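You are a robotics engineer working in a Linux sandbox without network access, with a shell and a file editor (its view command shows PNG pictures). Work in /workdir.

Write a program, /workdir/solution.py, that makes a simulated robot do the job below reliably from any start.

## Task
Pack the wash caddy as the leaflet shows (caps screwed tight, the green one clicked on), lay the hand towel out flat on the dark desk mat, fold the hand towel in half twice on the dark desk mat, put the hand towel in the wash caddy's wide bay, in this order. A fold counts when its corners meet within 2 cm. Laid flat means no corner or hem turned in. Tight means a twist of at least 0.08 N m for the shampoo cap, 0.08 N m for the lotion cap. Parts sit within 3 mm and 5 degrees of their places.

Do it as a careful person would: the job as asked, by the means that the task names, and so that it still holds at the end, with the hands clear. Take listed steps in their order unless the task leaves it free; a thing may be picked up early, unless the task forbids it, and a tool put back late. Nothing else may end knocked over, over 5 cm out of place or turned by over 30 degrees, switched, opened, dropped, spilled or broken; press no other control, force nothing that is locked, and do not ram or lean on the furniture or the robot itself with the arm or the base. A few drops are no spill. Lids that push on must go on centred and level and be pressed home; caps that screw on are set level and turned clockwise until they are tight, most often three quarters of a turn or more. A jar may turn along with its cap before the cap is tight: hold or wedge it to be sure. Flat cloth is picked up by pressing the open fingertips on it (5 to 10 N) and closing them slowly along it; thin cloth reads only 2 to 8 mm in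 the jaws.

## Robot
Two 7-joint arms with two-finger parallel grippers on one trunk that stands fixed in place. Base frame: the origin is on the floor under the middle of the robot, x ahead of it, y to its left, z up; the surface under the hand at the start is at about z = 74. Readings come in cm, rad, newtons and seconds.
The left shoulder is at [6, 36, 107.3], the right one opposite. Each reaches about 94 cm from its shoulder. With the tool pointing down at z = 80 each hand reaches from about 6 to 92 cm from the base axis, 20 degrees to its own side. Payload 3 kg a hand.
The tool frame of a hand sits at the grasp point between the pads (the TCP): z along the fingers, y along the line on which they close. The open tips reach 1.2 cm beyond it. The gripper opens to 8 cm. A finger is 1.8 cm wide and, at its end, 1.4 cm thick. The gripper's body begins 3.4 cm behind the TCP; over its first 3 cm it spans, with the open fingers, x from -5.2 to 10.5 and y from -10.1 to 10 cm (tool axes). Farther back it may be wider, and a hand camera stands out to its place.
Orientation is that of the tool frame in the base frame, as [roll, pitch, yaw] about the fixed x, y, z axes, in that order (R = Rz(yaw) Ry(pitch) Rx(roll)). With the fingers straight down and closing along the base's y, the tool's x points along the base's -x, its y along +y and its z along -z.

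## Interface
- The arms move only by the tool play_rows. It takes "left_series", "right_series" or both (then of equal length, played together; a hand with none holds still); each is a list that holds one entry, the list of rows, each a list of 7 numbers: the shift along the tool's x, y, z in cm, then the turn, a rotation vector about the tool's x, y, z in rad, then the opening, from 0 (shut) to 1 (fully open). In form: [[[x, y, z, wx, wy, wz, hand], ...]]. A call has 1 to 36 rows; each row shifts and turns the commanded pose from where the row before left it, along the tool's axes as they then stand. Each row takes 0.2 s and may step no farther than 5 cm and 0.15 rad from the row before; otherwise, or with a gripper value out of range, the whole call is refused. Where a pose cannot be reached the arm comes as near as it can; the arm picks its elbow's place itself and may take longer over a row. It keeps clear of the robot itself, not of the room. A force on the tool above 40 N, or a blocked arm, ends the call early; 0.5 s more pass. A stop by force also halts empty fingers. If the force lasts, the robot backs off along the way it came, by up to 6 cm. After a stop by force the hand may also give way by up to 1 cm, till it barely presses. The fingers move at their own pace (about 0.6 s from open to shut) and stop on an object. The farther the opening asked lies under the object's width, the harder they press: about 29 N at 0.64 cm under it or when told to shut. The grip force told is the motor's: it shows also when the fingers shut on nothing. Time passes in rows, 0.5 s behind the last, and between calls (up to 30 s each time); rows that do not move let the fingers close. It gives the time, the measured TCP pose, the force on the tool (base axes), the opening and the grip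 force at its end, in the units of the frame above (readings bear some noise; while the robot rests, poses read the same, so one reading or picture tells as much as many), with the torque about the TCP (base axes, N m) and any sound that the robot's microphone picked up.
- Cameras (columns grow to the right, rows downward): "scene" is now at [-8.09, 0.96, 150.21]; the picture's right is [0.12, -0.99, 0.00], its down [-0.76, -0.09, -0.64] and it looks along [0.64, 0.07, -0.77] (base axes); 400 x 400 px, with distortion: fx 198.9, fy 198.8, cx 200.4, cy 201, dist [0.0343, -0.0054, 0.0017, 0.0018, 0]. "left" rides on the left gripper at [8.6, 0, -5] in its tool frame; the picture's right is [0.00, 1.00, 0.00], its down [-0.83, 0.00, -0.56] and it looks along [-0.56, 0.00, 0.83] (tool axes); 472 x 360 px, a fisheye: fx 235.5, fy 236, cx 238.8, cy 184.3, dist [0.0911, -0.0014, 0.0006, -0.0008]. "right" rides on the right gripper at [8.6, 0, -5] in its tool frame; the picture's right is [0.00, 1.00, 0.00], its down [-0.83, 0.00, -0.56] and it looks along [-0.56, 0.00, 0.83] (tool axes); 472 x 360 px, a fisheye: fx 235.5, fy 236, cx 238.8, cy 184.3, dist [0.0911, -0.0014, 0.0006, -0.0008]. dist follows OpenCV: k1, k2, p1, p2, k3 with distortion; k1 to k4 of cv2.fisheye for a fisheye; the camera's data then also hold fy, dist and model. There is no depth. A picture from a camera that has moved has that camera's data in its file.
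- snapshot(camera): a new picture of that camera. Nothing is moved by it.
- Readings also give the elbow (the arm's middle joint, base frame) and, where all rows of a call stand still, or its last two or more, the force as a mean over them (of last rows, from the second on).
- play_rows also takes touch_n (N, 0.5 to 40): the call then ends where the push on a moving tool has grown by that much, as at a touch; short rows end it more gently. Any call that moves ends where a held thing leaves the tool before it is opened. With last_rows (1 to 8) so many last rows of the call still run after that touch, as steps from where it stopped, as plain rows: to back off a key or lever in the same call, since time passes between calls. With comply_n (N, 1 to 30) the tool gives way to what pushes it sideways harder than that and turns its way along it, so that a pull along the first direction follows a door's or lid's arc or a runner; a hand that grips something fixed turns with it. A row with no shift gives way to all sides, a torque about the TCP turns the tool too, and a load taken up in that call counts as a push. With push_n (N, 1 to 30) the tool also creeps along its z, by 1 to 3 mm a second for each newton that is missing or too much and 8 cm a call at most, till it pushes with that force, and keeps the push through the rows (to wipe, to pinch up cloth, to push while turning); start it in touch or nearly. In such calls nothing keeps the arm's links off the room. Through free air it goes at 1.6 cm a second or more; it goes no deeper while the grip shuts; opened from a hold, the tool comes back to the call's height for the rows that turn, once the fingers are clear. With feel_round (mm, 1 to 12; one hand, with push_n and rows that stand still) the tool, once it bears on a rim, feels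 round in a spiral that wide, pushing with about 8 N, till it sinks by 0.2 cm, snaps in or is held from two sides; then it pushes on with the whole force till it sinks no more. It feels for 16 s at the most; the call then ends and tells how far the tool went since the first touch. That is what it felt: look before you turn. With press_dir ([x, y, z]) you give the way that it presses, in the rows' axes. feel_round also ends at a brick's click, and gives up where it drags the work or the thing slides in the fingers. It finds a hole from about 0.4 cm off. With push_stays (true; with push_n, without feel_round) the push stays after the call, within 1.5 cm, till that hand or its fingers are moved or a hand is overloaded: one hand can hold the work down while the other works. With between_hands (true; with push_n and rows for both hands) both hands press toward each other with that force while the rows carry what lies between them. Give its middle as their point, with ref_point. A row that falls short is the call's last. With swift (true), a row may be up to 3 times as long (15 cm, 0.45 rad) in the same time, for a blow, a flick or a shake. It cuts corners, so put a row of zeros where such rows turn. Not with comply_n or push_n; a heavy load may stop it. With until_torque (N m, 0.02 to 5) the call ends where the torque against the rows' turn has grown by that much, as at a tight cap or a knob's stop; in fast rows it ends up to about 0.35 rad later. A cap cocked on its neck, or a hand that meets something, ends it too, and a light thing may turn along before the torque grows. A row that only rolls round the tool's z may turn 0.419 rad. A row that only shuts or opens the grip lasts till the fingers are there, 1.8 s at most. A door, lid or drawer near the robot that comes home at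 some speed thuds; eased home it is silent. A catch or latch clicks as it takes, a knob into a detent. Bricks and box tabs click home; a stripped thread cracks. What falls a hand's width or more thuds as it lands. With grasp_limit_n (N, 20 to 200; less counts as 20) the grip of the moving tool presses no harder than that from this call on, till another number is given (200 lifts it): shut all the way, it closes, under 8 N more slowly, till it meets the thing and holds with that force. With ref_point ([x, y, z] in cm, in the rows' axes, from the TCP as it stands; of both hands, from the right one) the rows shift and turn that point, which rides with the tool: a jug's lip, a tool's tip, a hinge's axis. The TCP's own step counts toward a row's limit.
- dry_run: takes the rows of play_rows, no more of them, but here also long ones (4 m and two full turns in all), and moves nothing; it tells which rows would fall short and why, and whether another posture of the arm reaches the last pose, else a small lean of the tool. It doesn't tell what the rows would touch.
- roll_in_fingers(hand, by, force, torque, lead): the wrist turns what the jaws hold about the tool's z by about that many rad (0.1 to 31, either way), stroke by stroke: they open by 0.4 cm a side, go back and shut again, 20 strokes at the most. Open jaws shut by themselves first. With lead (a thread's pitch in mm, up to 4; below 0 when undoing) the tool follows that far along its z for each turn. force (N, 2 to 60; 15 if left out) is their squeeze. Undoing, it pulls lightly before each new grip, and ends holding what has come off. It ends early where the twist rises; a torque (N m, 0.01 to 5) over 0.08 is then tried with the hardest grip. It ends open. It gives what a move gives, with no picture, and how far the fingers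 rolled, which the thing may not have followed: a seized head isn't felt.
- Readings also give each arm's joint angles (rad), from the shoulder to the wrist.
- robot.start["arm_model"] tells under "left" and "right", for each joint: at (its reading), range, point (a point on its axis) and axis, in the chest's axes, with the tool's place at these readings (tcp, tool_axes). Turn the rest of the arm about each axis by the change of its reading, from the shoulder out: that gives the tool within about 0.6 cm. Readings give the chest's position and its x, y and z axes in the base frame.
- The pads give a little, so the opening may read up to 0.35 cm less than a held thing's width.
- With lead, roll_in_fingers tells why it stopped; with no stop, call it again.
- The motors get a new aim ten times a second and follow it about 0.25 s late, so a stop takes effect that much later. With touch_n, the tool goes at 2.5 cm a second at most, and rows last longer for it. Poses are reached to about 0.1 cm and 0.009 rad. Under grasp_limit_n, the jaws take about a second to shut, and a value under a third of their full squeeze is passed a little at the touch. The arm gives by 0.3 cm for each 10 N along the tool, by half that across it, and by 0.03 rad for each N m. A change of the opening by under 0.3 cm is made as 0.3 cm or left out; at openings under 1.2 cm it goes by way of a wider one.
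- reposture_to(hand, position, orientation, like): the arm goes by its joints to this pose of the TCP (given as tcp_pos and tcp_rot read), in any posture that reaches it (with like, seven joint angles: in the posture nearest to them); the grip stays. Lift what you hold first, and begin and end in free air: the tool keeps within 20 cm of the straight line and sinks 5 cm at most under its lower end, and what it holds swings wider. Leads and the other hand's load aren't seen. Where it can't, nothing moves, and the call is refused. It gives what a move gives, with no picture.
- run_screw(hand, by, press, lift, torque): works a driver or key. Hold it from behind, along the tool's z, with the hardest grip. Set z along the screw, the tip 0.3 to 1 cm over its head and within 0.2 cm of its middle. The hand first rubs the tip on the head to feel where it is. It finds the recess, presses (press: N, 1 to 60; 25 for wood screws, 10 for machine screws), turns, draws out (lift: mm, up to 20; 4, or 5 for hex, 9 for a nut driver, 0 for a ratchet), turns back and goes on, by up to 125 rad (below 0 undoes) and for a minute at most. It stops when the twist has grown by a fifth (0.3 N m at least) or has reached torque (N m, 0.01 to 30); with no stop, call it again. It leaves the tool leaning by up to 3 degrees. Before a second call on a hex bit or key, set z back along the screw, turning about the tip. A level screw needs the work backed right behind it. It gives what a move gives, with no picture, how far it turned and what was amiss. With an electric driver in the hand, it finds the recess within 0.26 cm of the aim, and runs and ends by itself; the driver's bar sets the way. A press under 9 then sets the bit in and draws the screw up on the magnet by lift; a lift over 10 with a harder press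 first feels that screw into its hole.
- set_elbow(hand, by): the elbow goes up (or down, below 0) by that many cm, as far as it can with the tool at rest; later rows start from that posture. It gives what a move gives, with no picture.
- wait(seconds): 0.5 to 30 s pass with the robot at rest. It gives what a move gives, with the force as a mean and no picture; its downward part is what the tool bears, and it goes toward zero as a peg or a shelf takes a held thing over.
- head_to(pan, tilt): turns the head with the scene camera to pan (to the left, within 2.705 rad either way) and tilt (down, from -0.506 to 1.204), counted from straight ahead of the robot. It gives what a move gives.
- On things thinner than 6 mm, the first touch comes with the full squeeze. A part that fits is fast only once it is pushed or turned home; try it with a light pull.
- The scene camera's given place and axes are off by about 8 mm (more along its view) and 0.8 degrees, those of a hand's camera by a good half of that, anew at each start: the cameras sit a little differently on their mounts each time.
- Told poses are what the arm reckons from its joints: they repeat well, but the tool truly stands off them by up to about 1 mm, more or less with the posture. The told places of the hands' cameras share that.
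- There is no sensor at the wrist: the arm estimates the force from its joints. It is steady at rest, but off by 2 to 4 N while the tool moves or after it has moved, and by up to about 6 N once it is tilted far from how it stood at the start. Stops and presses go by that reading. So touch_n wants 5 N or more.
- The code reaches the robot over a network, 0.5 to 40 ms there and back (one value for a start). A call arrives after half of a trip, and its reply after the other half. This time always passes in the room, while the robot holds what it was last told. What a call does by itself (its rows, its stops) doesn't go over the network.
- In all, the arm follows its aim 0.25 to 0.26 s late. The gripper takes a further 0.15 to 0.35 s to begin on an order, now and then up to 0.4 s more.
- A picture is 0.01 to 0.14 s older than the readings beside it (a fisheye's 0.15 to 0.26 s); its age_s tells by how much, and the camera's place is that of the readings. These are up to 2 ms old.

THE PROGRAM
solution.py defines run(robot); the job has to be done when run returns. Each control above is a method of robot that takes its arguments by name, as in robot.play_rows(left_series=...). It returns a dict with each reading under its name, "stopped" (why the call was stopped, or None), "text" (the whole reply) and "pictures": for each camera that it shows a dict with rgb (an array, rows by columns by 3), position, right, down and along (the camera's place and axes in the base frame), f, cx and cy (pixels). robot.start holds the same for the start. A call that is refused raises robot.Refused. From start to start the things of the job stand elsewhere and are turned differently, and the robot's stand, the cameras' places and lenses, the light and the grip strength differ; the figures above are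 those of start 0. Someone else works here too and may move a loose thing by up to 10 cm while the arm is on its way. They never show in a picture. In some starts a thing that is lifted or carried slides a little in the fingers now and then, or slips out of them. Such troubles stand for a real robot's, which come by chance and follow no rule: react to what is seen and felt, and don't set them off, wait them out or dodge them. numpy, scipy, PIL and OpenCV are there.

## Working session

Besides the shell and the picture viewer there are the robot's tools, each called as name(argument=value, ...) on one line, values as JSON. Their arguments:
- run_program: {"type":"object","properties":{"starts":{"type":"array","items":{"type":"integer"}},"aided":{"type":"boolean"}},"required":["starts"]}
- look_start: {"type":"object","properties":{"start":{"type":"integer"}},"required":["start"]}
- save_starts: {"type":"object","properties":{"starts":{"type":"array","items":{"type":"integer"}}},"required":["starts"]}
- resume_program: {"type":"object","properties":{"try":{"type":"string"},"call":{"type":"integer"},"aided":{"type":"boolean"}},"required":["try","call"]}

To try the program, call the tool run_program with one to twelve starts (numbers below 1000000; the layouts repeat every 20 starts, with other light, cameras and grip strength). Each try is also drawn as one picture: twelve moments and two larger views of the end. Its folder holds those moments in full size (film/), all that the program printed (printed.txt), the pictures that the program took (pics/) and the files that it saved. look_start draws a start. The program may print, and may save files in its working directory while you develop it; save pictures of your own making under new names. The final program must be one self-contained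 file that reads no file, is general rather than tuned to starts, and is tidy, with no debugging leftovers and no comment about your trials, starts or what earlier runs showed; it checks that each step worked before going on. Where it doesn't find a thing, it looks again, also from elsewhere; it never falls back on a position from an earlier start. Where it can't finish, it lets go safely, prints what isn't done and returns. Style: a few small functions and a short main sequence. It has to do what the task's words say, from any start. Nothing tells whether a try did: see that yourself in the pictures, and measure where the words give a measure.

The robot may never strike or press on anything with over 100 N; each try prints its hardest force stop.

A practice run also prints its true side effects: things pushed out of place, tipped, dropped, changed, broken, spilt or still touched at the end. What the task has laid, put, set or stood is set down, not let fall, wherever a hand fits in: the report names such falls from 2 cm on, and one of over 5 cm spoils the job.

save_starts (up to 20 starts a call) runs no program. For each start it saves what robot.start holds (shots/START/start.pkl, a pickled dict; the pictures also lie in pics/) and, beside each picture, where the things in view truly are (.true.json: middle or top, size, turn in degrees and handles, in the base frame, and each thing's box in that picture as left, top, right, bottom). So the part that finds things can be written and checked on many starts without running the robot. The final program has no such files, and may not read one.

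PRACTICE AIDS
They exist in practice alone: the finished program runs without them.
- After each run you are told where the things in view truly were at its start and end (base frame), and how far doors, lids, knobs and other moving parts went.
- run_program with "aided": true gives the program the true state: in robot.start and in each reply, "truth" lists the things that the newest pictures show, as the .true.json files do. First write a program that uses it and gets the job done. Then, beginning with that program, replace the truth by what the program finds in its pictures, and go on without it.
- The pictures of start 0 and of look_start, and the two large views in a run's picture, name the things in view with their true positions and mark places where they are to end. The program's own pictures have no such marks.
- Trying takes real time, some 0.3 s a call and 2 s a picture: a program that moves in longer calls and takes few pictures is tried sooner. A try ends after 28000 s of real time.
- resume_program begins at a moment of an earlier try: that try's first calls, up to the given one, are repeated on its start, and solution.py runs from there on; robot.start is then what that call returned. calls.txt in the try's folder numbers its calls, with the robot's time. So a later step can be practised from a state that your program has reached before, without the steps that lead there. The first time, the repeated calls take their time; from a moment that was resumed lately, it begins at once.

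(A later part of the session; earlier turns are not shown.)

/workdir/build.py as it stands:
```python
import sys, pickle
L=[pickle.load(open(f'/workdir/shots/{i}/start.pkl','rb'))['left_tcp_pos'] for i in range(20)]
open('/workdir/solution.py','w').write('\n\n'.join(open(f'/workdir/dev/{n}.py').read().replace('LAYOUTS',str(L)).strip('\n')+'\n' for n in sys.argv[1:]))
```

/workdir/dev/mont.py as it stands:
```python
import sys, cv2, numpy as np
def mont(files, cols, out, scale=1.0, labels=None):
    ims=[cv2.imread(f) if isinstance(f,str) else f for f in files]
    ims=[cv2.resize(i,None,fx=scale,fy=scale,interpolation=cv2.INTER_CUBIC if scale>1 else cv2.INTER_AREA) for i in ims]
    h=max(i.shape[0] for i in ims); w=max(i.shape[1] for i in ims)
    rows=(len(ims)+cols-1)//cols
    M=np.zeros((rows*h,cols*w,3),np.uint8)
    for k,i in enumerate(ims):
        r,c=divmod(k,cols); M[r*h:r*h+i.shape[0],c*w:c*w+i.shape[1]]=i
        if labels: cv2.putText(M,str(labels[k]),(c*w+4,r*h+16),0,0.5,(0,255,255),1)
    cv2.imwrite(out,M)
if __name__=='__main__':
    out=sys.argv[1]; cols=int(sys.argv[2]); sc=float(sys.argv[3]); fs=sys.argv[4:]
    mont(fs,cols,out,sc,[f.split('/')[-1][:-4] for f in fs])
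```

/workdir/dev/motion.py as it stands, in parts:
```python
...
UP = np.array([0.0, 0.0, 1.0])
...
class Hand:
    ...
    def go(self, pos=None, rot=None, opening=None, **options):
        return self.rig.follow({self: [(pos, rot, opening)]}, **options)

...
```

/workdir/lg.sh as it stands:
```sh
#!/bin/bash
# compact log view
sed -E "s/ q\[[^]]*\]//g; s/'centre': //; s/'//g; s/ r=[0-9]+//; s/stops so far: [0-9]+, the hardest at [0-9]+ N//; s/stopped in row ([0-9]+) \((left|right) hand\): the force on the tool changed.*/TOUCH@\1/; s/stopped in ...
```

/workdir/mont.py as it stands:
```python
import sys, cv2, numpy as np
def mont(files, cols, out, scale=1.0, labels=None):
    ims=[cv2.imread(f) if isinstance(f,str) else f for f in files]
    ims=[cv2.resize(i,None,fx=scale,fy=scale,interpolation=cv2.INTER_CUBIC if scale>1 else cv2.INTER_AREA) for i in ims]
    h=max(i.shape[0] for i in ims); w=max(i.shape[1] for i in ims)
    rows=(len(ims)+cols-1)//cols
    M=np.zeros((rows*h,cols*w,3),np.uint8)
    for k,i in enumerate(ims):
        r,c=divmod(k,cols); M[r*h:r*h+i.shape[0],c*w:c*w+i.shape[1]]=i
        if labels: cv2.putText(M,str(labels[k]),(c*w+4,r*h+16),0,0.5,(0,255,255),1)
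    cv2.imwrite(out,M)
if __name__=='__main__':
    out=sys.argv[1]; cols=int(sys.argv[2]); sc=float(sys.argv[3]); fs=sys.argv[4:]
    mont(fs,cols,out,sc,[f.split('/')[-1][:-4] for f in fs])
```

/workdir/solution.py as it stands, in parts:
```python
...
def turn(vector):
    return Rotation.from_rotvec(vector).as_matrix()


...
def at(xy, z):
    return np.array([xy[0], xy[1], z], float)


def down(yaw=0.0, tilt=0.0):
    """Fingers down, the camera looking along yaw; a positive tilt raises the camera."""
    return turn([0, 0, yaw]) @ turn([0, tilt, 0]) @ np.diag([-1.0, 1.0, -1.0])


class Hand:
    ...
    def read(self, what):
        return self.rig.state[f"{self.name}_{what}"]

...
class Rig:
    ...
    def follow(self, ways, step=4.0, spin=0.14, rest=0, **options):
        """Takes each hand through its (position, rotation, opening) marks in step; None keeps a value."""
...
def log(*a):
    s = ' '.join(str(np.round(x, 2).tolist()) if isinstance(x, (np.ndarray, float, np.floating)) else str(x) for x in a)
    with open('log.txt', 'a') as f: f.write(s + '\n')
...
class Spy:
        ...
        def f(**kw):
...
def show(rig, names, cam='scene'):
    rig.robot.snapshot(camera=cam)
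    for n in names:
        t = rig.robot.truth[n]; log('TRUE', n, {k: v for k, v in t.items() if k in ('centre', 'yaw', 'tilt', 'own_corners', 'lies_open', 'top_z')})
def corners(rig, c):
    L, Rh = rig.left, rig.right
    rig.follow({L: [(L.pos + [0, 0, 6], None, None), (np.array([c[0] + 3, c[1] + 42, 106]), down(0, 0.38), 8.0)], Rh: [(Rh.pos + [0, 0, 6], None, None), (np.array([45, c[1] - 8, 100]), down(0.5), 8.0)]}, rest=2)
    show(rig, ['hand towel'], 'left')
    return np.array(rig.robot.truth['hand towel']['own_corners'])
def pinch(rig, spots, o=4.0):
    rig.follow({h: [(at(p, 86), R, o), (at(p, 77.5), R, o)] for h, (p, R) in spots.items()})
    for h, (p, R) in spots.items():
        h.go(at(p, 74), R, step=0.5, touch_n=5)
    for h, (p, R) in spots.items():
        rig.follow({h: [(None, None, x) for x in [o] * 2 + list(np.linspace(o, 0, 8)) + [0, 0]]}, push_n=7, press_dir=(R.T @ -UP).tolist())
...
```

resume_program(try="005_start4", call=85, aided=true)

```text
start 4: the program ran to its end; ended at 195 s after 10 calls; force stops 0; side effects: none; picture: runs/006_start4/film.png
truly, at the start (base frame, cm): shampoo bottle middle [40.0, -37.8, 79.4], turned -90.0 degrees; lotion bottle middle [57.0, -37.8, 79.4], turned -90.0 degrees; mist bottle middle [48.5, -37.8, 80.2], turned -90.0 degrees; shampoo cap middle [48.5, -44.5, 75.4], turned -90.0 degrees; lotion cap middle [40.0, -44.5, 75.4], turned -90.0 degrees; mist cap middle [57.0, -44.5, 76.2], turned -90.0 degrees; hand towel middle [49.9, 21.5, 76.6], its own corners [[42.3, 31.1, 74.3], [54.6, 28.6, 74.3], [64.5, 17.6, 74.6], [48.3, 28.6, 76.8]], 23% lying open; dark desk mat top [53.5, -1.0, 74.0], turned -90.0 degrees; wash caddy's wide bay top [48.5, -12.4, 74.6], turned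 -90.0 degrees; wash caddy middle [48.5, -17.0, 76.3], turned -90.0 degrees; bottle tray middle [48.5, -41.0, 74.6], turned -90.0 degrees; socket bar switch middle [88.9, 24.8, 82.1], turned to -6.0 degrees (shut -6.0, open 6.0); wash caddy leaflet middle [78.2, -13.7, 87.3], turned -99.0 degrees
truly, at the end (base frame, cm): shampoo bottle middle [40.0, -37.8, 79.4], turned -90.0 degrees; lotion bottle middle [57.0, -37.8, 79.4], turned -90.0 degrees; mist bottle middle [48.5, -37.8, 80.2], turned -90.0 degrees; shampoo cap middle [48.5, -44.5, 75.4], turned -90.0 degrees; lotion cap middle [40.0, -44.5, 75.4], turned -90.0 degrees; mist cap middle [57.0, -44.5, 76.2], turned -90.0 degrees; hand towel middle [50.3, 29.6, 74.3], its own corners [[64.8, 9.1, 74.3], [37.4, 8.7, 74.3], [37.2, 50.2, 74.7], [62.2, 50.3, 74.5]], 96% lying open; dark desk mat top [53.5, -1.0, 74.0], turned -90.0 degrees; wash caddy's wide bay top [48.5, -12.4, 74.6], turned -90.0 degrees; wash caddy middle [48.5, -17.0, 76.3], turned -90.0 degrees; bottle tray middle [48.5, -41.0, 74.6], turned -90.0 degrees; wash caddy leaflet middle [78.2, -13.7, 87.3], turned -99.0 degrees; socket bar switch middle [88.9, 24.8, 82.1], turned to -6.0 degrees (shut -6.0, open 6.0)
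truly, parts that move: socket bar switch turns from -6 (shut) to 6 (open) degrees: -6 at the start, -6 to -6 on the way, -6 at the end
```

```bash
cd /workdir; ./lg.sh runs/006*/log.txt | cut -c1-260; tail -2 runs/006*/calls.txt
```

```text
/workdir/runs/006_start4 True
 #1 t=172.5 l:p[51.44,25.01,106.0] F[-1.4,0.1,2.7] g8.0 r:p[45.01,-24.9,100.15] F[1.0,0.7,-0.4] g7.96
 #2 snap left
TRUE hand towel {[49.9,25.7,74.3],top_z: 75.0,[[65.6,6.2,74.3],[38.8,4.1,74.3],[34.0,45.2,74.6],[61.3,47.0,74.5]],lies_open: 0.98}
 #3 t=176.1 l:p[47.74,45.03,77.62] F[-0.6,-1.2,2.0] g4.0
 #4 t=177.9 {touch_n: 5} l:p[47.76,44.94,75.7] F[1.0,0.2,3.3] g4.0 TOUCH@7
 #5 t=186.8 {push_n: 7,press_dir: [0.0,0.0,1.0]} l:p[47.74,44.94,75.64] F[-0.4,-0.7,6.5] g0.6
 #6 t=187.6 l:p[47.74,44.9,76.25] F[-0.4,-0.3,1.0] g0.6
 #7 t=189.1 l:p[49.72,49.42,76.21] F[-0.4,-1.1,1.3] g0.6
 #8 t=191.2 l:p[49.72,49.44,76.21] F[-0.5,-0.8,1.1] g3.98
 #9 t=194.9 l:p[51.46,25.04,106.01] F[-0.3,0.7,0.2] g7.98 r:p[45.02,-25.02,100.01] F[0.1,0.4,0.8] g7.96
 #10 snap left
TRUE hand towel {[50.3,29.6,74.3],top_z: 75.8,[[64.8,9.1,74.3],[37.4,8.7,74.3],[37.2,50.2,74.7],[62.2,50.3,74.5]],lies_open: 0.96}
94 194.9 s play_rows
95 194.9 s snapshot
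```

```bash
cd /workdir; cat > dev/e6.py <<'E'
def run(robot):
    rig = Rig(Spy(robot)); L, Rh = rig.left, rig.right; c = np.array([48.5, -17, 76.3])
    K = np.array([[64.8, 9.1], [37.4, 8.7], [37.2, 50.2], [62.2, 50.3]])
    V = VARIANT
    log('VAR', V)
    ends = {Rh: (K[0], K[1], 1), L: (K[3], K[2], -1)}
    spots = {}; goal = {}
    for h, (a, b, s) in ends.items():
        R = down(V['yaw'] * s if h is Rh or V['yaw'] < 1.5 else np.pi / 2)
        spots[h] = (a + [-V['hem'], s * V['side']], R); goal[h] = b + [V['short'], s * V['side']]
    pinch(rig, spots, V['o'])
    def tilted(h, t): return turn([0, t, 0]) @ spots[h][1]
    def way(fr): return {h: [(at(spots[h][0] + (goal[h] - spots[h][0]) * f + [0, -ends[h][2] * V.get('wide', 0) * min(1, 3 * f)], 75.5 + z), tilted(h, V['tilt'] * f), None) for f, z in fr] for h in ends}
    rig.follow(way([(0.03, 1.5), (0.3, 8), (0.55, 9)]), step=1.5, rest=2); robot.snapshot(camera='right')
    rig.follow(way([(0.8, 6), (1, V['h'])]), step=1.2, rest=2); show(rig, ['hand towel'], 'right'); robot.snapshot(camera='left')
    rig.follow({h: [(None, None, V['open'])] for h in ends}, rest=3); robot.snapshot(camera='right')
    if V.get('sweep'):
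        rig.follow({h: [(h.pos + [-V['sweep'], 0, 0], None, None)] for h in ends}, step=0.7, rest=2); robot.snapshot(camera='right')
    corners(rig, c)
E
cat > var.sh <<'E'
#!/bin/bash
# var.sh 'dict' files...
v="$1"; shift; python3 build.py "$@"; python3 - "$v" <<'P'
import sys; s=open('/workdir/solution.py').read().replace('VARIANT',sys.argv[1]); open('/workdir/solution.py','w').write(s)
P
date
E
chmod +x var.sh; ./var.sh "dict(yaw=0,hem=0.8,side=2.6,o=3.6,short=0.0,tilt=0,h=2.5,open=4,wide=1.0)" motion dbg ex e6
```

```text
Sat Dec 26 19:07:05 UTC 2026
```

resume_program(try="006_start4", call=95, aided=true)

```text
start 4: the program ran to its end; ended at 227 s after 14 calls; force stops 0; side effects: none; picture: runs/007_start4/film.png
truly, at the start (base frame, cm): shampoo bottle middle [40.0, -37.8, 79.4], turned -90.0 degrees; lotion bottle middle [57.0, -37.8, 79.4], turned -90.0 degrees; mist bottle middle [48.5, -37.8, 80.2], turned -90.0 degrees; shampoo cap middle [48.5, -44.5, 75.4], turned -90.0 degrees; lotion cap middle [40.0, -44.5, 75.4], turned -90.0 degrees; mist cap middle [57.0, -44.5, 76.2], turned -90.0 degrees; hand towel middle [49.9, 21.5, 76.6], its own corners [[42.3, 31.1, 74.3], [54.6, 28.6, 74.3], [64.5, 17.6, 74.6], [48.3, 28.6, 76.8]], 23% lying open; dark desk mat top [53.5, -1.0, 74.0], turned -90.0 degrees; wash caddy's wide bay top [48.5, -12.4, 74.6], turned -90.0 degrees; wash caddy middle [48.5, -17.0, 76.3], turned -90.0 degrees; bottle tray middle [48.5, -41.0, 74.6], turned -90.0 degrees; socket bar switch middle [88.9, 24.8, 82.1], turned to -6.0 degrees (shut -6.0, open 6.0); wash caddy leaflet middle [78.2, -13.7, 87.3], turned -99.0 degrees
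truly, at the end (base frame, cm): shampoo bottle middle [40.0, -37.8, 79.4], turned -90.0 degrees; lotion bottle middle [57.0, -37.8, 79.4], turned -90.0 degrees; mist bottle middle [48.5, -37.8, 80.2], turned -90.0 degrees; shampoo cap middle [48.5, -44.5, 75.4], turned -90.0 degrees; lotion cap middle [40.0, -44.5, 75.4], turned -90.0 degrees; mist cap middle [57.0, -44.5, 76.2], turned -90.0 degrees; hand towel middle [44.7, 25.9, 74.7], its own corners [[35.1, 7.0, 77.7], [31.6, 9.3, 74.3], [41.3, 49.9, 74.4], [64.0, 34.3, 74.5]], 69% lying open; dark desk mat top [53.5, -1.0, 74.0], turned -90.0 degrees; wash caddy's wide bay top [48.5, -12.4, 74.6], turned -90.0 degrees; wash caddy middle [48.5, -17.0, 76.3], turned -90.0 degrees; bottle tray middle [48.5, -41.0, 74.6], turned -90.0 degrees; wash caddy leaflet middle [78.2, -13.7, 87.3], turned -99.0 degrees; socket bar switch middle [88.9, 24.8, 82.1], turned to -6.0 degrees (shut -6.0, open 6.0)
truly, parts that move: socket bar switch turns from -6 (shut) to 6 (open) degrees: -6 at the start, -6 to -6 on the way, -6 at the end
```

```bash
cd /workdir; ./var.sh "dict(yaw=np.pi/2,hem=2.2,side=1.0,o=3.2,short=1.5,tilt=0,h=1.5,open=3,sweep=4)" motion dbg ex e6
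```

```text
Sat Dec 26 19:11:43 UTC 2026
```

resume_program(try="006_start4", call=95, aided=true)

```text
start 4: the program ran to its end; ended at 226 s after 16 calls; force stops 0; side effects: none; picture: runs/008_start4/film.png
truly, at the start (base frame, cm): shampoo bottle middle [40.0, -37.8, 79.4], turned -90.0 degrees; lotion bottle middle [57.0, -37.8, 79.4], turned -90.0 degrees; mist bottle middle [48.5, -37.8, 80.2], turned -90.0 degrees; shampoo cap middle [48.5, -44.5, 75.4], turned -90.0 degrees; lotion cap middle [40.0, -44.5, 75.4], turned -90.0 degrees; mist cap middle [57.0, -44.5, 76.2], turned -90.0 degrees; hand towel middle [49.9, 21.5, 76.6], its own corners [[42.3, 31.1, 74.3], [54.6, 28.6, 74.3], [64.5, 17.6, 74.6], [48.3, 28.6, 76.8]], 23% lying open; dark desk mat top [53.5, -1.0, 74.0], turned -90.0 degrees; wash caddy's wide bay top [48.5, -12.4, 74.6], turned -90.0 degrees; wash caddy middle [48.5, -17.0, 76.3], turned -90.0 degrees; bottle tray middle [48.5, -41.0, 74.6], turned -90.0 degrees; socket bar switch middle [88.9, 24.8, 82.1], turned to -6.0 degrees (shut -6.0, open 6.0); wash caddy leaflet middle [78.2, -13.7, 87.3], turned -99.0 degrees
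truly, at the end (base frame, cm): shampoo bottle middle [40.0, -37.8, 79.4], turned -90.0 degrees; lotion bottle middle [57.0, -37.8, 79.4], turned -90.0 degrees; mist bottle middle [48.5, -37.8, 80.2], turned -90.0 degrees; shampoo cap middle [48.5, -44.5, 75.4], turned -90.0 degrees; lotion cap middle [40.0, -44.5, 75.4], turned -90.0 degrees; mist cap middle [57.0, -44.5, 76.2], turned -90.0 degrees; hand towel middle [46.6, 31.1, 74.8], its own corners [[65.2, 19.8, 74.3], [40.6, 8.1, 74.3], [34.3, 48.8, 74.8], [37.6, 50.1, 77.1]], 68% lying open; dark desk mat top [53.5, -1.0, 74.0], turned -90.0 degrees; wash caddy's wide bay top [48.5, -12.4, 74.6], turned -90.0 degrees; wash caddy middle [48.5, -17.0, 76.3], turned -90.0 degrees; bottle tray middle [48.5, -41.0, 74.6], turned -90.0 degrees; wash caddy leaflet middle [78.2, -13.7, 87.3], turned -99.0 degrees; socket bar switch middle [88.9, 24.8, 82.1], turned to -6.0 degrees (shut -6.0, open 6.0)
truly, parts that move: socket bar switch turns from -6 (shut) to 6 (open) degrees: -6 at the start, -6 to -6 on the way, -6 at the end
```

```bash
cd /workdir; ./lg.sh runs/00[78]*/log.txt | cut -c1-260; cat > pm.py <<'E'
import glob,cv2,sys
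from mont import mont
cols=int(sys.argv[1]); sc=float(sys.argv[2]); fs=[f for a in sys.argv[3:] for f in sorted(glob.glob(a if a.endswith('png') else f'/workdir/runs/{a}*/pics/*.png'))]
ims=[cv2.rotate(cv2.imread(f),cv2.ROTATE_180) if 'scene' not in f else cv2.imread(f) for f in fs]
mont(ims,cols,'/workdir/v/a.png',sc,[f.split('/')[-3][:3]+f.split('/')[-3][9:]+' '+f.split('/')[-1][:5] for f in fs])
E
python3 pm.py 4 0.85 007 008
```

```text
VAR {yaw: 0,hem: 0.8,side: 2.6,o: 3.6,short: 0.0,tilt: 0,h: 2.5,open: 4,wide: 1.0}
 #1 t=198.4 l:p[61.36,47.78,77.56] F[-0.5,0.0,0.5] g3.61 r:p[64.03,11.77,77.66] F[0.1,0.4,0.4] g3.61
 #2 t=200.4 {touch_n: 5} r:p[64.09,11.75,75.57] F[0.5,0.6,3.1] g3.61 TOUCH@7
 #3 t=202.1 {touch_n: 5} l:p[61.4,47.78,75.69] F[0.5,-0.7,4.9] g3.61 TOUCH@6
 #4 t=210.3 {push_n: 7,press_dir: [0.0,0.0,1.0]} r:p[64.11,11.94,75.53] F[0.8,4.3,7.3] g0.55
 #5 t=214.6 {push_n: 7,press_dir: [0.0,0.0,1.0]} l:p[61.41,47.71,75.65] F[0.5,-0.5,7.0] g0.0
 #6 t=218.3 l:p[48.09,48.65,84.32] F[1.0,-0.4,1.1] g0.0 r:p[49.39,10.46,84.25] F[0.6,0.5,-0.2] g0.53
 #7 t=221.8 l:p[37.26,48.62,78.08] F[1.0,1.2,0.2] g0.0 r:p[37.38,10.26,77.93] F[0.4,-0.6,1.0] g0.53
 #8 snap right
TRUE hand towel {[44.7,25.9,74.7],top_z: 77.9,[[38.2,9.8,75.3],[31.6,9.3,74.3],[41.3,49.9,74.4],[64.0,34.3,74.5]],lies_open: 0.68}
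 #9 t=223.8 l:p[37.22,48.61,78.08] F[0.5,0.4,0.7] g4.0 r:p[37.38,10.27,77.93] F[0.3,-0.7,1.0] g4.03
 #10 t=227.2 l:p[51.38,25.05,106.12] F[0.8,0.4,0.4] g8.0 r:p[45.03,-25.03,99.94] F[-0.3,-0.3,-0.1] g8.0
 #11 snap left
TRUE hand towel {[44.7,25.9,74.7],top_z: 78.1,[[35.1,7.0,77.7],[31.6,9.3,74.3],[41.3,49.9,74.4],[64.0,34.3,74.5]],lies_open: 0.69}
VAR {yaw: 1.5707963267948966,hem: 2.2,side: 1.0,o: 3.2,short: 1.5,tilt: 0,h: 1.5,open: 3,sweep: 4}
 #1 t=198.7 l:p[59.9,49.44,77.6] F[0.6,-0.7,1.0] g3.2 r:p[62.63,10.09,77.69] F[0.6,0.9,0.7] g3.2
 #2 t=200.6 {touch_n: 5} r:p[62.79,10.17,75.64] F[0.8,-0.4,2.7] g3.2 TOUCH@7
 #3 t=202.4 {touch_n: 5} l:p[60.06,49.35,75.71] F[0.6,-0.8,3.6] g3.2 TOUCH@6
 #4 t=207.3 {push_n: 7,press_dir: [0.0,0.0,1.0]} r:p[62.8,10.21,75.59] F[1.4,1.8,7.0] g0.0
 #5 t=210.8 {push_n: 7,press_dir: [0.0,0.0,1.0]} l:p[60.04,49.39,75.65] F[-1.4,-0.4,8.2] g0.69
 #6 t=214.6 l:p[48.23,49.23,84.18] F[-0.1,-0.4,1.7] g0.64 r:p[49.61,9.88,84.22] F[0.8,1.1,-0.2] g0.0
 #7 t=217.9 l:p[38.67,49.26,77.09] F[2.9,0.4,2.6] g0.64 r:p[38.86,9.74,77.01] F[0.0,0.1,1.2] g0.0
 #8 snap right
TRUE hand towel {[46.7,31.1,74.8],top_z: 77.3,[[65.4,19.5,74.3],[40.5,8.1,74.3],[34.8,49.3,74.7],[41.1,49.0,75.4]],lies_open: 0.68}
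 #9 t=219.7 l:p[38.67,49.26,77.09] F[2.7,0.9,2.0] g2.94 r:p[38.86,9.73,77.01] F[0.0,0.1,1.2] g2.99
 #10 t=221.8 l:p[34.64,49.3,77.12] F[0.9,0.0,0.3] g2.94 r:p[34.89,9.79,77.04] F[1.0,-1.0,0.8] g2.99
 #11 t=225.6 l:p[51.34,24.86,105.93] F[-0.5,1.5,0.9] g8.0 r:p[44.98,-24.95,99.96] F[0.2,1.2,1.4] g8.0
 #12 snap left
TRUE hand towel {[46.6,31.1,74.8],top_z: 77.2,[[65.2,19.8,74.3],[40.6,8.1,74.3],[34.3,48.8,74.8],[37.6,50.1,77.1]],lies_open: 0.68}
```

View /workdir/v/a.png

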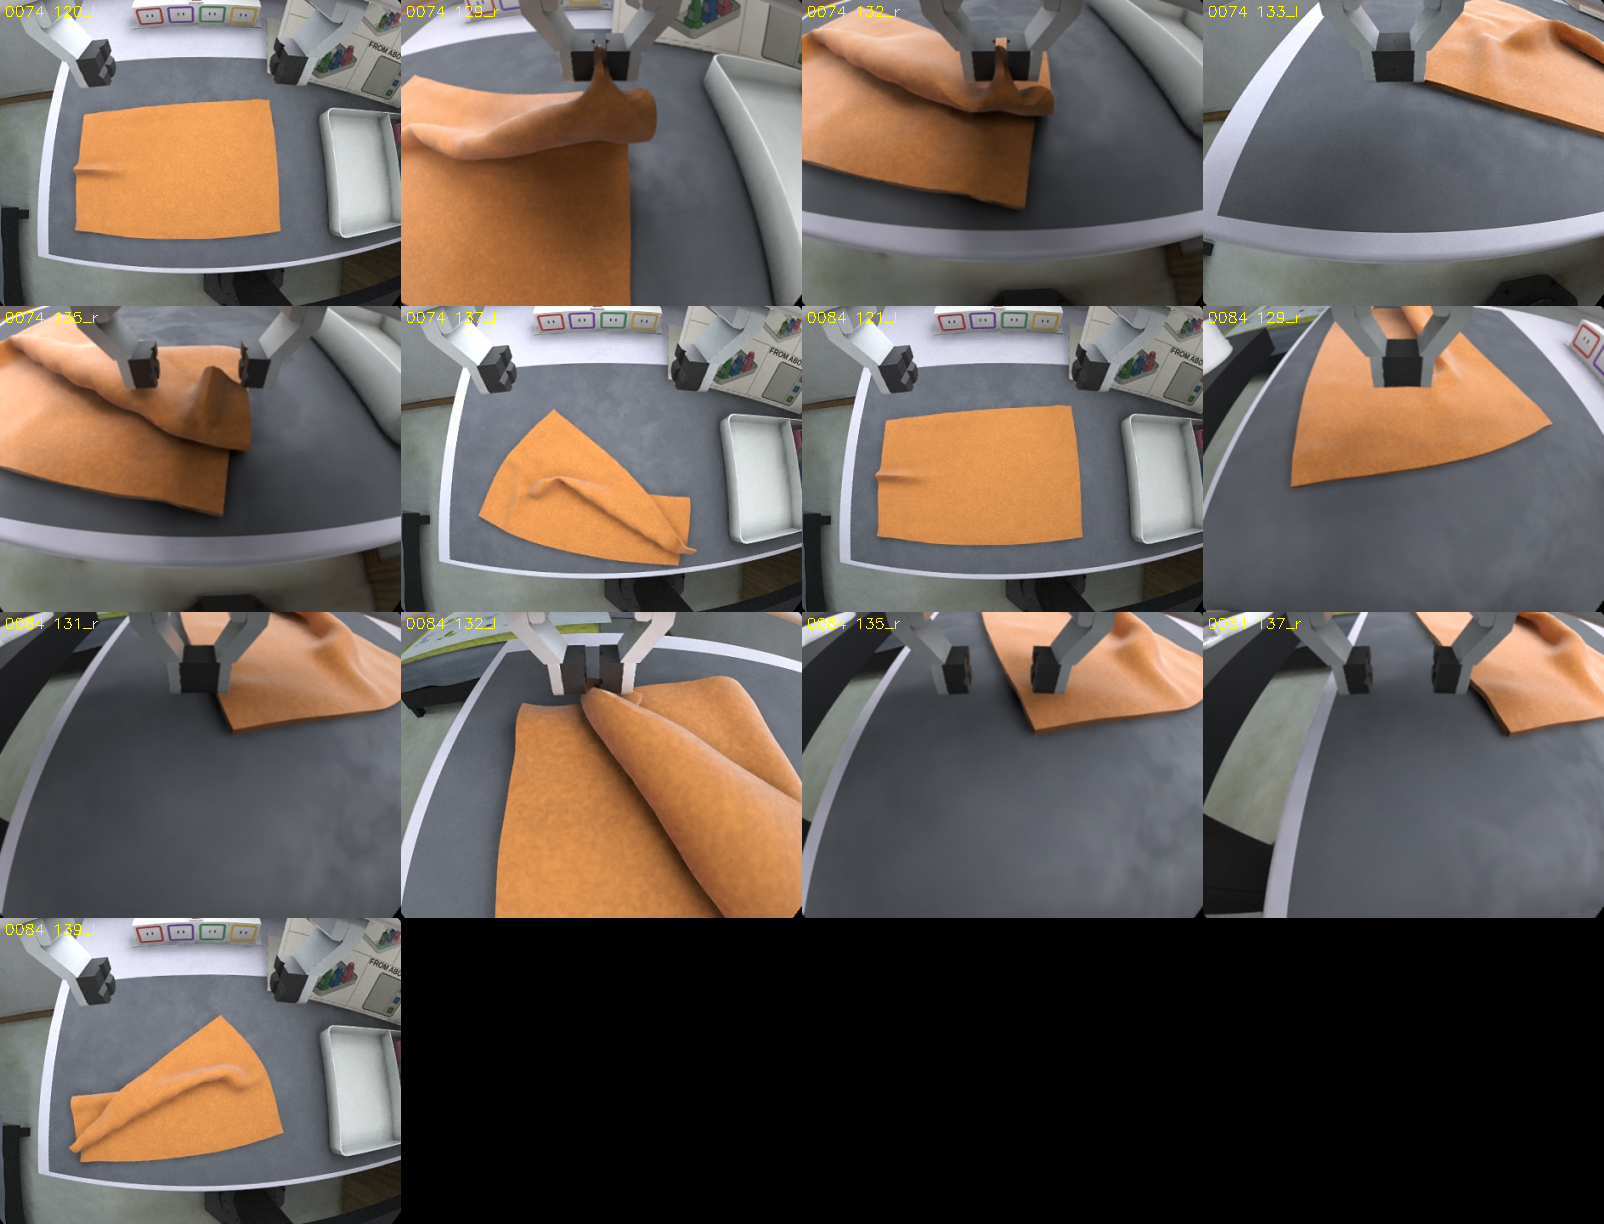

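```bash
cd /workdir; ls runs/004_start4/pics | grep png | tr '\n' ' '; ./lg.sh runs/004_start4/log.txt | tail -22 | cut -c1-220; sed -n '/def fold/,/^def /p' dev/e3.py | head -40; python3 pm.py 3 1.1 $(ls runs/004_start4/pics/*.png | tail -6)
```

```text
000_left.png 000_right.png 000_scene.png 002_left.png 013_left.png 023_scene.png 025_scene.png 030_left.png 041_scene.png 043_scene.png 045_left.png 046_right.png 050_left.png 060_left.png 061_right.png 065_left.png 070_left.png 072_left.png 076_left.png 078_left.png  #45 t=139.9 l:p[38.02,42.95,76.77] F[3.6,-1.4,4.8] g0.57 r:p[38.18,8.13,76.56] F[0.7,1.9,4.1] g0.6
 #46 snap left
TRUE hand towel {[41.5,25.4,74.9],top_z: 78.3,[[40.8,7.8,77.1],[35.3,4.9,74.4],[33.8,45.3,74.8],[41.2,44.8,76.5]],lies_open: 0.45}
 #47 snap right
 #48 t=141.9 l:p[37.99,42.96,76.68] F[1.4,-1.6,2.1] g4.03 r:p[38.15,8.06,76.43] F[-1.5,1.0,0.1] g3.98
 #49 t=145.8 l:p[51.57,24.97,106.09] F[0.0,0.9,1.0] g8.0 r:p[45.02,-12.03,99.97] F[1.4,1.4,-0.3] g7.98
 #50 snap left
TRUE hand towel {[41.7,25.3,74.9],top_z: 76.5,[[42.9,5.0,75.5],[35.3,4.8,74.3],[33.9,45.5,74.6],[41.8,45.4,76.3]],lies_open: 0.46}
 #51 t=149.3 l:p[42.77,43.65,77.5] F[0.9,-0.7,1.3] g6.0
 #52 t=150.7 {touch_n: 5} l:p[42.83,43.61,76.45] F[-0.9,-0.8,4.2] g6.0 TOUCH@5
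 #53 t=154.7 {push_n: 7,press_dir: [0.34,0.0,0.94]} l:p[42.84,43.64,76.42] F[-1.7,-1.8,7.2] g0.94
 #54 snap left
TRUE hand towel {[41.8,25.6,74.9],top_z: 77.4,[[43.2,5.4,75.5],[35.5,5.1,74.3],[36.9,46.2,75.2],[42.5,45.2,76.7]],lies_open: 0.44}
 #55 t=160.4 l:p[44.01,8.29,79.5] F[0.2,0.6,4.8] g0.92 left hand out of reach,approached as far as the arm can: row 26 (row 26: the arm would meet the other arm; short by 0.5 cm and 0.0 rad)
 #56 snap left
TRUE hand towel {[42.8,11.5,75.9],top_z: 80.8,[[42.3,2.6,75.5],[34.7,3.4,74.3],[43.6,15.2,79.0],[43.7,9.4,80.7]],lies_open: 0.21}
 #57 t=167.5 l:p[44.0,8.3,79.45] F[0.5,-1.2,1.1] g6.0
 #58 t=171.3 l:p[51.37,25.06,105.95] F[-1.8,-1.7,1.3] g8.0 r:p[45.01,-11.98,99.94] F[1.0,-0.4,1.4] g7.98
 #59 snap left
TRUE hand towel {[41.8,11.4,76.1],top_z: 81.7,[[40.4,2.6,75.5],[32.8,4.2,74.3],[41.5,15.7,78.6],[43.8,7.8,81.2]],lies_open: 0.21}
 #60 t=173.4 l:p[44.64,12.6,87.99] F[-2.2,0.6,0.8] g8.0
 #61 snap left
```

View /workdir/v/a.png

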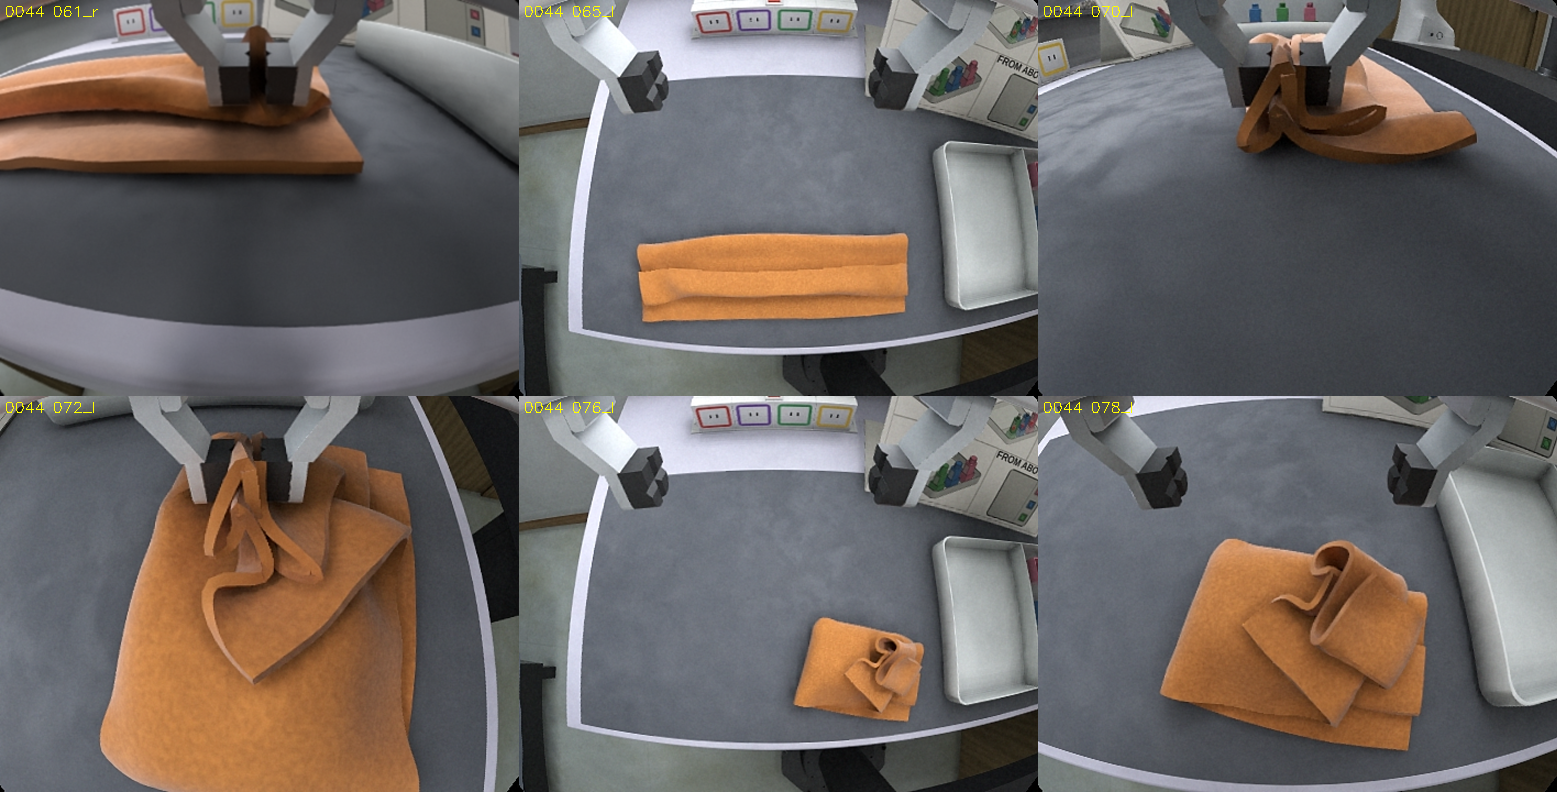

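```bash
cd /workdir; cat >> dev/ex.py <<'E'
def hem_grip(rig, spots, o=5.0, a=3.5, roll=0.09, roll2=None, slide=1.0, force=7, n=8, pics=False):
    """spots: hand -> (point on hem, outward normal, yaw)"""
    roll2 = roll if roll2 is None else roll2
    def rot(nn, yaw, r): return turn(np.cross(UP, at(nn, 0)) * r) @ down(yaw)
    P = {h: (p + nn * (o / 2 - a), rot(nn, yaw, roll)) for h, (p, nn, yaw) in spots.items()}
    rig.follow({h: [(at(p, 84), R, o), (at(p, 77.0), R, o)] for h, (p, R) in P.items()})
    for h, (p, R) in P.items(): h.go(at(p, 74), R, step=0.5, touch_n=5)
    rig.follow({h: [(None, None, None)] for h in P}, rest=1, push_n=force)
    if pics: [rig.robot.snapshot(camera=h.name) for h in P]
    xs = list(np.linspace(o, 0, n + 1)[1:]) + [0, 0, 0]
    rig.follow({h: [(h.pos - at(nn, 0) * slide * (o - x) / 2, rot(nn, yaw, roll + (roll2 - roll) * (o - x) / o), x) for x in xs] for h, (p, nn, yaw) in spots.items()}, push_n=force)
    rig.follow({h: [(h.pos + [0, 0, 1.5], None, None)] for h in P}, step=0.75, rest=2)
    if pics: [rig.robot.snapshot(camera=h.name) for h in P]
    return all(h.gap > 0.1 for h in P)
E
cat > dev/e7.py <<'E'
def run(robot):
    rig = Rig(Spy(robot)); L, Rh = rig.left, rig.right; c = np.array([48.5, -17, 76.3])
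    K = np.array([[64.8, 9.1], [37.4, 8.7], [37.2, 50.2], [62.2, 50.3]])
    V = VARIANT
    log('VAR', V)
    ends = {Rh: (K[0], K[1], 1), L: (K[3], K[2], -1)}
    X = np.array([1.0, 0])
    spots = {h: (a + [0, s * V['side']], X, s * np.pi / 2) for h, (a, b, s) in ends.items()}
    if not hem_grip(rig, spots, V['o'], V['a'], V['roll'], V.get('roll2'), pics=True): return
    p0 = {h: h.pos[:2] for h in ends}; goal = {h: b + [V['short'], s * V['side']] for h, (a, b, s) in ends.items()}
    def way(fr): return {h: [(at(p0[h] + (goal[h] - p0[h]) * f, 75.5 + z), turn([0, V['tilt'] * f, 0]) @ down(spots[h][2]), None) for f, z in fr] for h in ends}
    rig.follow(way([(0.3, 8), (0.55, 9)]), step=1.5, rest=2); robot.snapshot(camera='right')
    rig.follow(way([(0.8, 6), (1, V['h'])]), step=1.2, rest=2); show(rig, ['hand towel'], 'right'); robot.snapshot(camera='left')
    rig.follow({h: [(None, None, V['open'])] for h in ends}, rest=3); robot.snapshot(camera='right'); robot.snapshot(camera='left')
    if V.get('sweep'):
        rig.follow({h: [(h.pos + [-V['sweep'], 0, 0], None, None)] for h in ends}, step=0.7, rest=2); robot.snapshot(camera='right')
    corners(rig, c)
E
./var.sh "dict(side=1.6,o=5,a=3.5,roll=0.085,roll2=0.13,short=3,tilt=0,h=1.8,open=6)" motion dbg ex e7
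```

```text
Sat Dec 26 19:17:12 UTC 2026
```

resume_program(try="006_start4", call=95, aided=true)

```text
start 4: the program ran to its end; ended at 219 s after 20 calls; force stops 0; side effects: none; picture: runs/009_start4/film.png
truly, at the start (base frame, cm): shampoo bottle middle [40.0, -37.8, 79.4], turned -90.0 degrees; lotion bottle middle [57.0, -37.8, 79.4], turned -90.0 degrees; mist bottle middle [48.5, -37.8, 80.2], turned -90.0 degrees; shampoo cap middle [48.5, -44.5, 75.4], turned -90.0 degrees; lotion cap middle [40.0, -44.5, 75.4], turned -90.0 degrees; mist cap middle [57.0, -44.5, 76.2], turned -90.0 degrees; hand towel middle [49.9, 21.5, 76.6], its own corners [[42.3, 31.1, 74.3], [54.6, 28.6, 74.3], [64.5, 17.6, 74.6], [48.3, 28.6, 76.8]], 23% lying open; dark desk mat top [53.5, -1.0, 74.0], turned -90.0 degrees; wash caddy's wide bay top [48.5, -12.4, 74.6], turned -90.0 degrees; wash caddy middle [48.5, -17.0, 76.3], turned -90.0 degrees; bottle tray middle [48.5, -41.0, 74.6], turned -90.0 degrees; socket bar switch middle [88.9, 24.8, 82.1], turned to -6.0 degrees (shut -6.0, open 6.0); wash caddy leaflet middle [78.2, -13.7, 87.3], turned -99.0 degrees
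truly, at the end (base frame, cm): shampoo bottle middle [40.0, -37.8, 79.4], turned -90.0 degrees; lotion bottle middle [57.0, -37.8, 79.4], turned -90.0 degrees; mist bottle middle [48.5, -37.8, 80.2], turned -90.0 degrees; shampoo cap middle [48.5, -44.5, 75.4], turned -90.0 degrees; lotion cap middle [40.0, -44.5, 75.4], turned -90.0 degrees; mist cap middle [57.0, -44.5, 76.2], turned -90.0 degrees; hand towel middle [43.7, 29.5, 74.7], its own corners [[37.6, 9.2, 75.9], [37.8, 8.6, 74.3], [36.9, 50.0, 74.6], [36.6, 49.7, 75.7]], 50% lying open; dark desk mat top [53.5, -1.0, 74.0], turned -90.0 degrees; wash caddy's wide bay top [48.5, -12.4, 74.6], turned -90.0 degrees; wash caddy middle [48.5, -17.0, 76.3], turned -90.0 degrees; bottle tray middle [48.5, -41.0, 74.6], turned -90.0 degrees; wash caddy leaflet middle [78.2, -13.7, 87.3], turned -99.0 degrees; socket bar switch middle [88.9, 24.8, 82.1], turned to -6.0 degrees (shut -6.0, open 6.0)
truly, parts that move: socket bar switch turns from -6 (shut) to 6 (open) degrees: -6 at the start, -6 to -6 on the way, -6 at the end
```

```bash
cd /workdir; ./lg.sh runs/009*/log.txt | cut -c1-260; python3 pm.py 4 0.85 009
```

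```text
VAR {side: 1.6,o: 5,a: 3.5,roll: 0.085,roll2: 0.13,short: 3,tilt: 0,h: 1.8,open: 6}
 #1 t=198.4 l:p[61.18,48.79,77.03] F[-0.8,-0.1,0.6] g4.99 r:p[63.89,10.77,77.19] F[0.1,0.5,0.6] g4.97
 #2 t=200.1 {touch_n: 5} r:p[63.82,10.76,75.51] F[1.8,1.1,0.1] g4.97 TOUCH@6
 #3 t=201.7 {touch_n: 5} l:p[61.21,48.79,75.57] F[0.4,-0.9,3.2] g4.99 TOUCH@5
 #4 t=202.6 {push_n: 7} l:p[61.21,48.79,75.55] F[-0.9,-1.3,6.3] g4.97 r:p[63.83,10.76,75.5] F[-0.7,-1.7,7.8] g4.92
 #5 snap right
 #6 snap left
 #7 t=205.3 {push_n: 7} l:p[58.7,48.73,75.5] F[2.0,-1.7,6.1] g0.39 r:p[61.41,10.83,75.44] F[2.9,1.7,6.3] g0.39
 #8 t=206.7 l:p[58.69,48.77,76.77] F[0.7,0.5,1.1] g0.39 r:p[61.32,10.75,76.55] F[0.4,1.2,-1.4] g0.39
 #9 snap right
 #10 snap left
 #11 t=209.8 l:p[48.44,48.61,84.5] F[1.5,0.8,2.1] g0.39 r:p[49.78,10.58,84.52] F[2.3,1.6,0.1] g0.37
 #12 t=213.0 l:p[40.25,48.57,77.33] F[-0.8,0.3,1.7] g0.39 r:p[40.41,10.28,77.23] F[1.4,0.2,1.0] g0.37
 #13 snap right
TRUE hand towel {[43.9,29.5,74.9],top_z: 77.7,[[40.5,8.9,76.1],[37.7,8.6,74.3],[36.9,50.0,74.7],[40.3,50.0,76.2]],lies_open: 0.5}
 #14 t=215.3 l:p[40.23,48.52,77.34] F[-1.3,-1.4,0.9] g5.98 r:p[40.41,10.26,77.26] F[0.4,1.7,0.1] g5.96
 #15 t=219.1 l:p[51.47,24.94,106.01] F[0.2,1.9,-0.4] g7.98 r:p[44.89,-24.89,100.19] F[1.0,1.3,0.8] g7.96
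 #16 snap left
TRUE hand towel {[43.7,29.5,74.7],top_z: 76.0,[[37.6,9.2,75.9],[37.8,8.6,74.3],[36.9,50.0,74.6],[36.6,49.7,75.7]],lies_open: 0.5}
```

View /workdir/v/a.png

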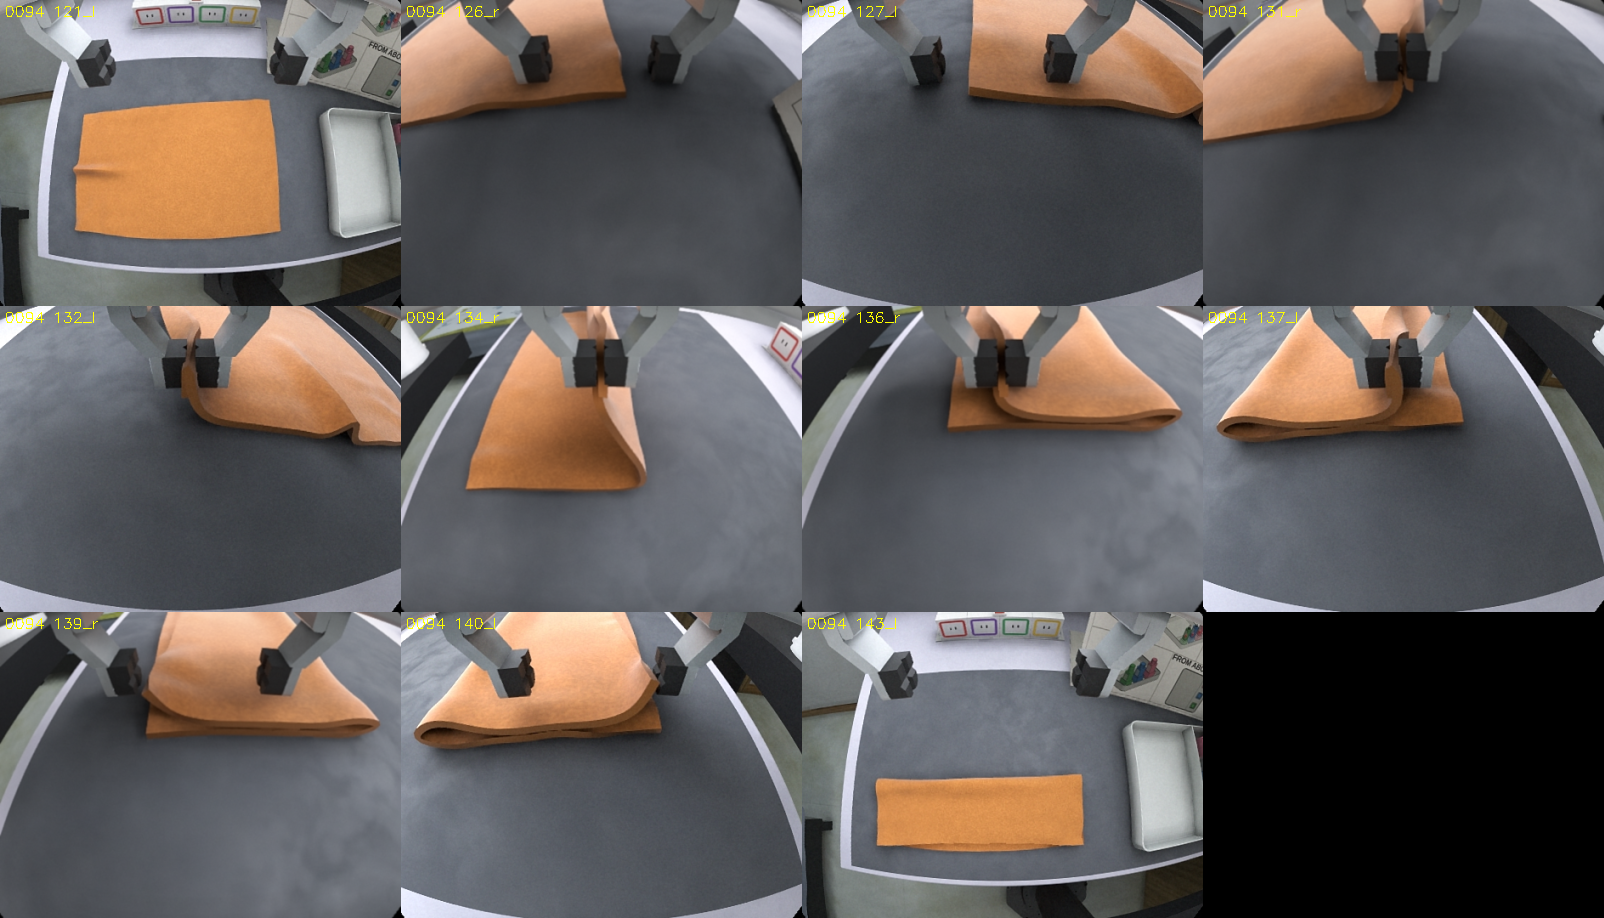

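```bash
cd /workdir
tail -1 runs/009*/calls.txt; cat > dev/e8.py <<'E'
def run(robot):
    rig = Rig(Spy(robot)); L, Rh = rig.left, rig.right; c = np.array([48.5, -17, 76.3])
    V = VARIANT
    log('VAR', V)
    Y = np.array([0.0, 1.0]); x = 37.2 + V['mid']
    if not hem_grip(rig, {L: (np.array([x, 50.0]), Y, 0)}, V['o'], V['a'], V['roll'], V.get('roll2'), pics=True): return
    p0 = L.pos[:2]; goal = np.array([x + 0.7, 8.8 + V['short']])
    def way(fr): return {L: [(at(p0 + (goal - p0) * f, 75.5 + z), turn([V['tilt'] * f, 0, 0]) @ down(0), None) for f, z in fr]}
    Rh.go([52, -10, 92], turn([0, 0, 1.7]) @ down(0, 1.1))
    rig.follow(way([(0.35, 13), (0.55, 14)]), step=1.8, rest=2); robot.snapshot(camera='left'); robot.snapshot(camera='right')
    rig.follow(way([(0.8, 9), (1, V['h'])]), step=1.3, rest=2); show(rig, ['hand towel'], 'left'); robot.snapshot(camera='right')
    L.go(opening=V['open'], rest=3); robot.snapshot(camera='left')
    L.go(L.pos + [0, 0, 8], rest=2); robot.snapshot(camera='left'); robot.snapshot(camera='right')
    corners(rig, c)
E
./var.sh "dict(mid=6.0,o=6,a=4.3,roll=0.13,roll2=0.2,short=3.5,tilt=0,h=3.0,open=7)" motion dbg ex e8
```

```text
115 219.1 s snapshot
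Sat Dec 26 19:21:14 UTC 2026
```

resume_program(try="009_start4", call=115, aided=true)

```text
start 4: the program ran to its end; ended at 242 s after 21 calls; force stops 0; side effects: none; picture: runs/010_start4/film.png
truly, at the start (base frame, cm): shampoo bottle middle [40.0, -37.8, 79.4], turned -90.0 degrees; lotion bottle middle [57.0, -37.8, 79.4], turned -90.0 degrees; mist bottle middle [48.5, -37.8, 80.2], turned -90.0 degrees; shampoo cap middle [48.5, -44.5, 75.4], turned -90.0 degrees; lotion cap middle [40.0, -44.5, 75.4], turned -90.0 degrees; mist cap middle [57.0, -44.5, 76.2], turned -90.0 degrees; hand towel middle [49.9, 21.5, 76.6], its own corners [[42.3, 31.1, 74.3], [54.6, 28.6, 74.3], [64.5, 17.6, 74.6], [48.3, 28.6, 76.8]], 23% lying open; dark desk mat top [53.5, -1.0, 74.0], turned -90.0 degrees; wash caddy's wide bay top [48.5, -12.4, 74.6], turned -90.0 degrees; wash caddy middle [48.5, -17.0, 76.3], turned -90.0 degrees; bottle tray middle [48.5, -41.0, 74.6], turned -90.0 degrees; socket bar switch middle [88.9, 24.8, 82.1], turned to -6.0 degrees (shut -6.0, open 6.0); wash caddy leaflet middle [78.2, -13.7, 87.3], turned -99.0 degrees
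truly, at the end (base frame, cm): shampoo bottle middle [40.0, -37.8, 79.4], turned -90.0 degrees; lotion bottle middle [57.0, -37.8, 79.4], turned -90.0 degrees; mist bottle middle [48.5, -37.8, 80.2], turned -90.0 degrees; shampoo cap middle [48.5, -44.5, 75.4], turned -90.0 degrees; lotion cap middle [40.0, -44.5, 75.4], turned -90.0 degrees; mist cap middle [57.0, -44.5, 76.2], turned -90.0 degrees; hand towel middle [44.2, 20.2, 75.4], its own corners [[37.5, 9.5, 75.7], [37.8, 8.8, 74.3], [38.8, 24.2, 76.7], [39.7, 9.1, 75.7]], 26% lying open; dark desk mat top [53.5, -1.0, 74.0], turned -90.0 degrees; wash caddy's wide bay top [48.5, -12.4, 74.6], turned -90.0 degrees; wash caddy middle [48.5, -17.0, 76.3], turned -90.0 degrees; wash caddy leaflet middle [78.2, -13.7, 87.3], turned -99.0 degrees; bottle tray middle [48.5, -41.0, 74.6], turned -90.0 degrees
truly, parts that move: socket bar switch turns from -6 (shut) to 6 (open) degrees: -6 at the start, -6 to -6 on the way, -6 at the end
```

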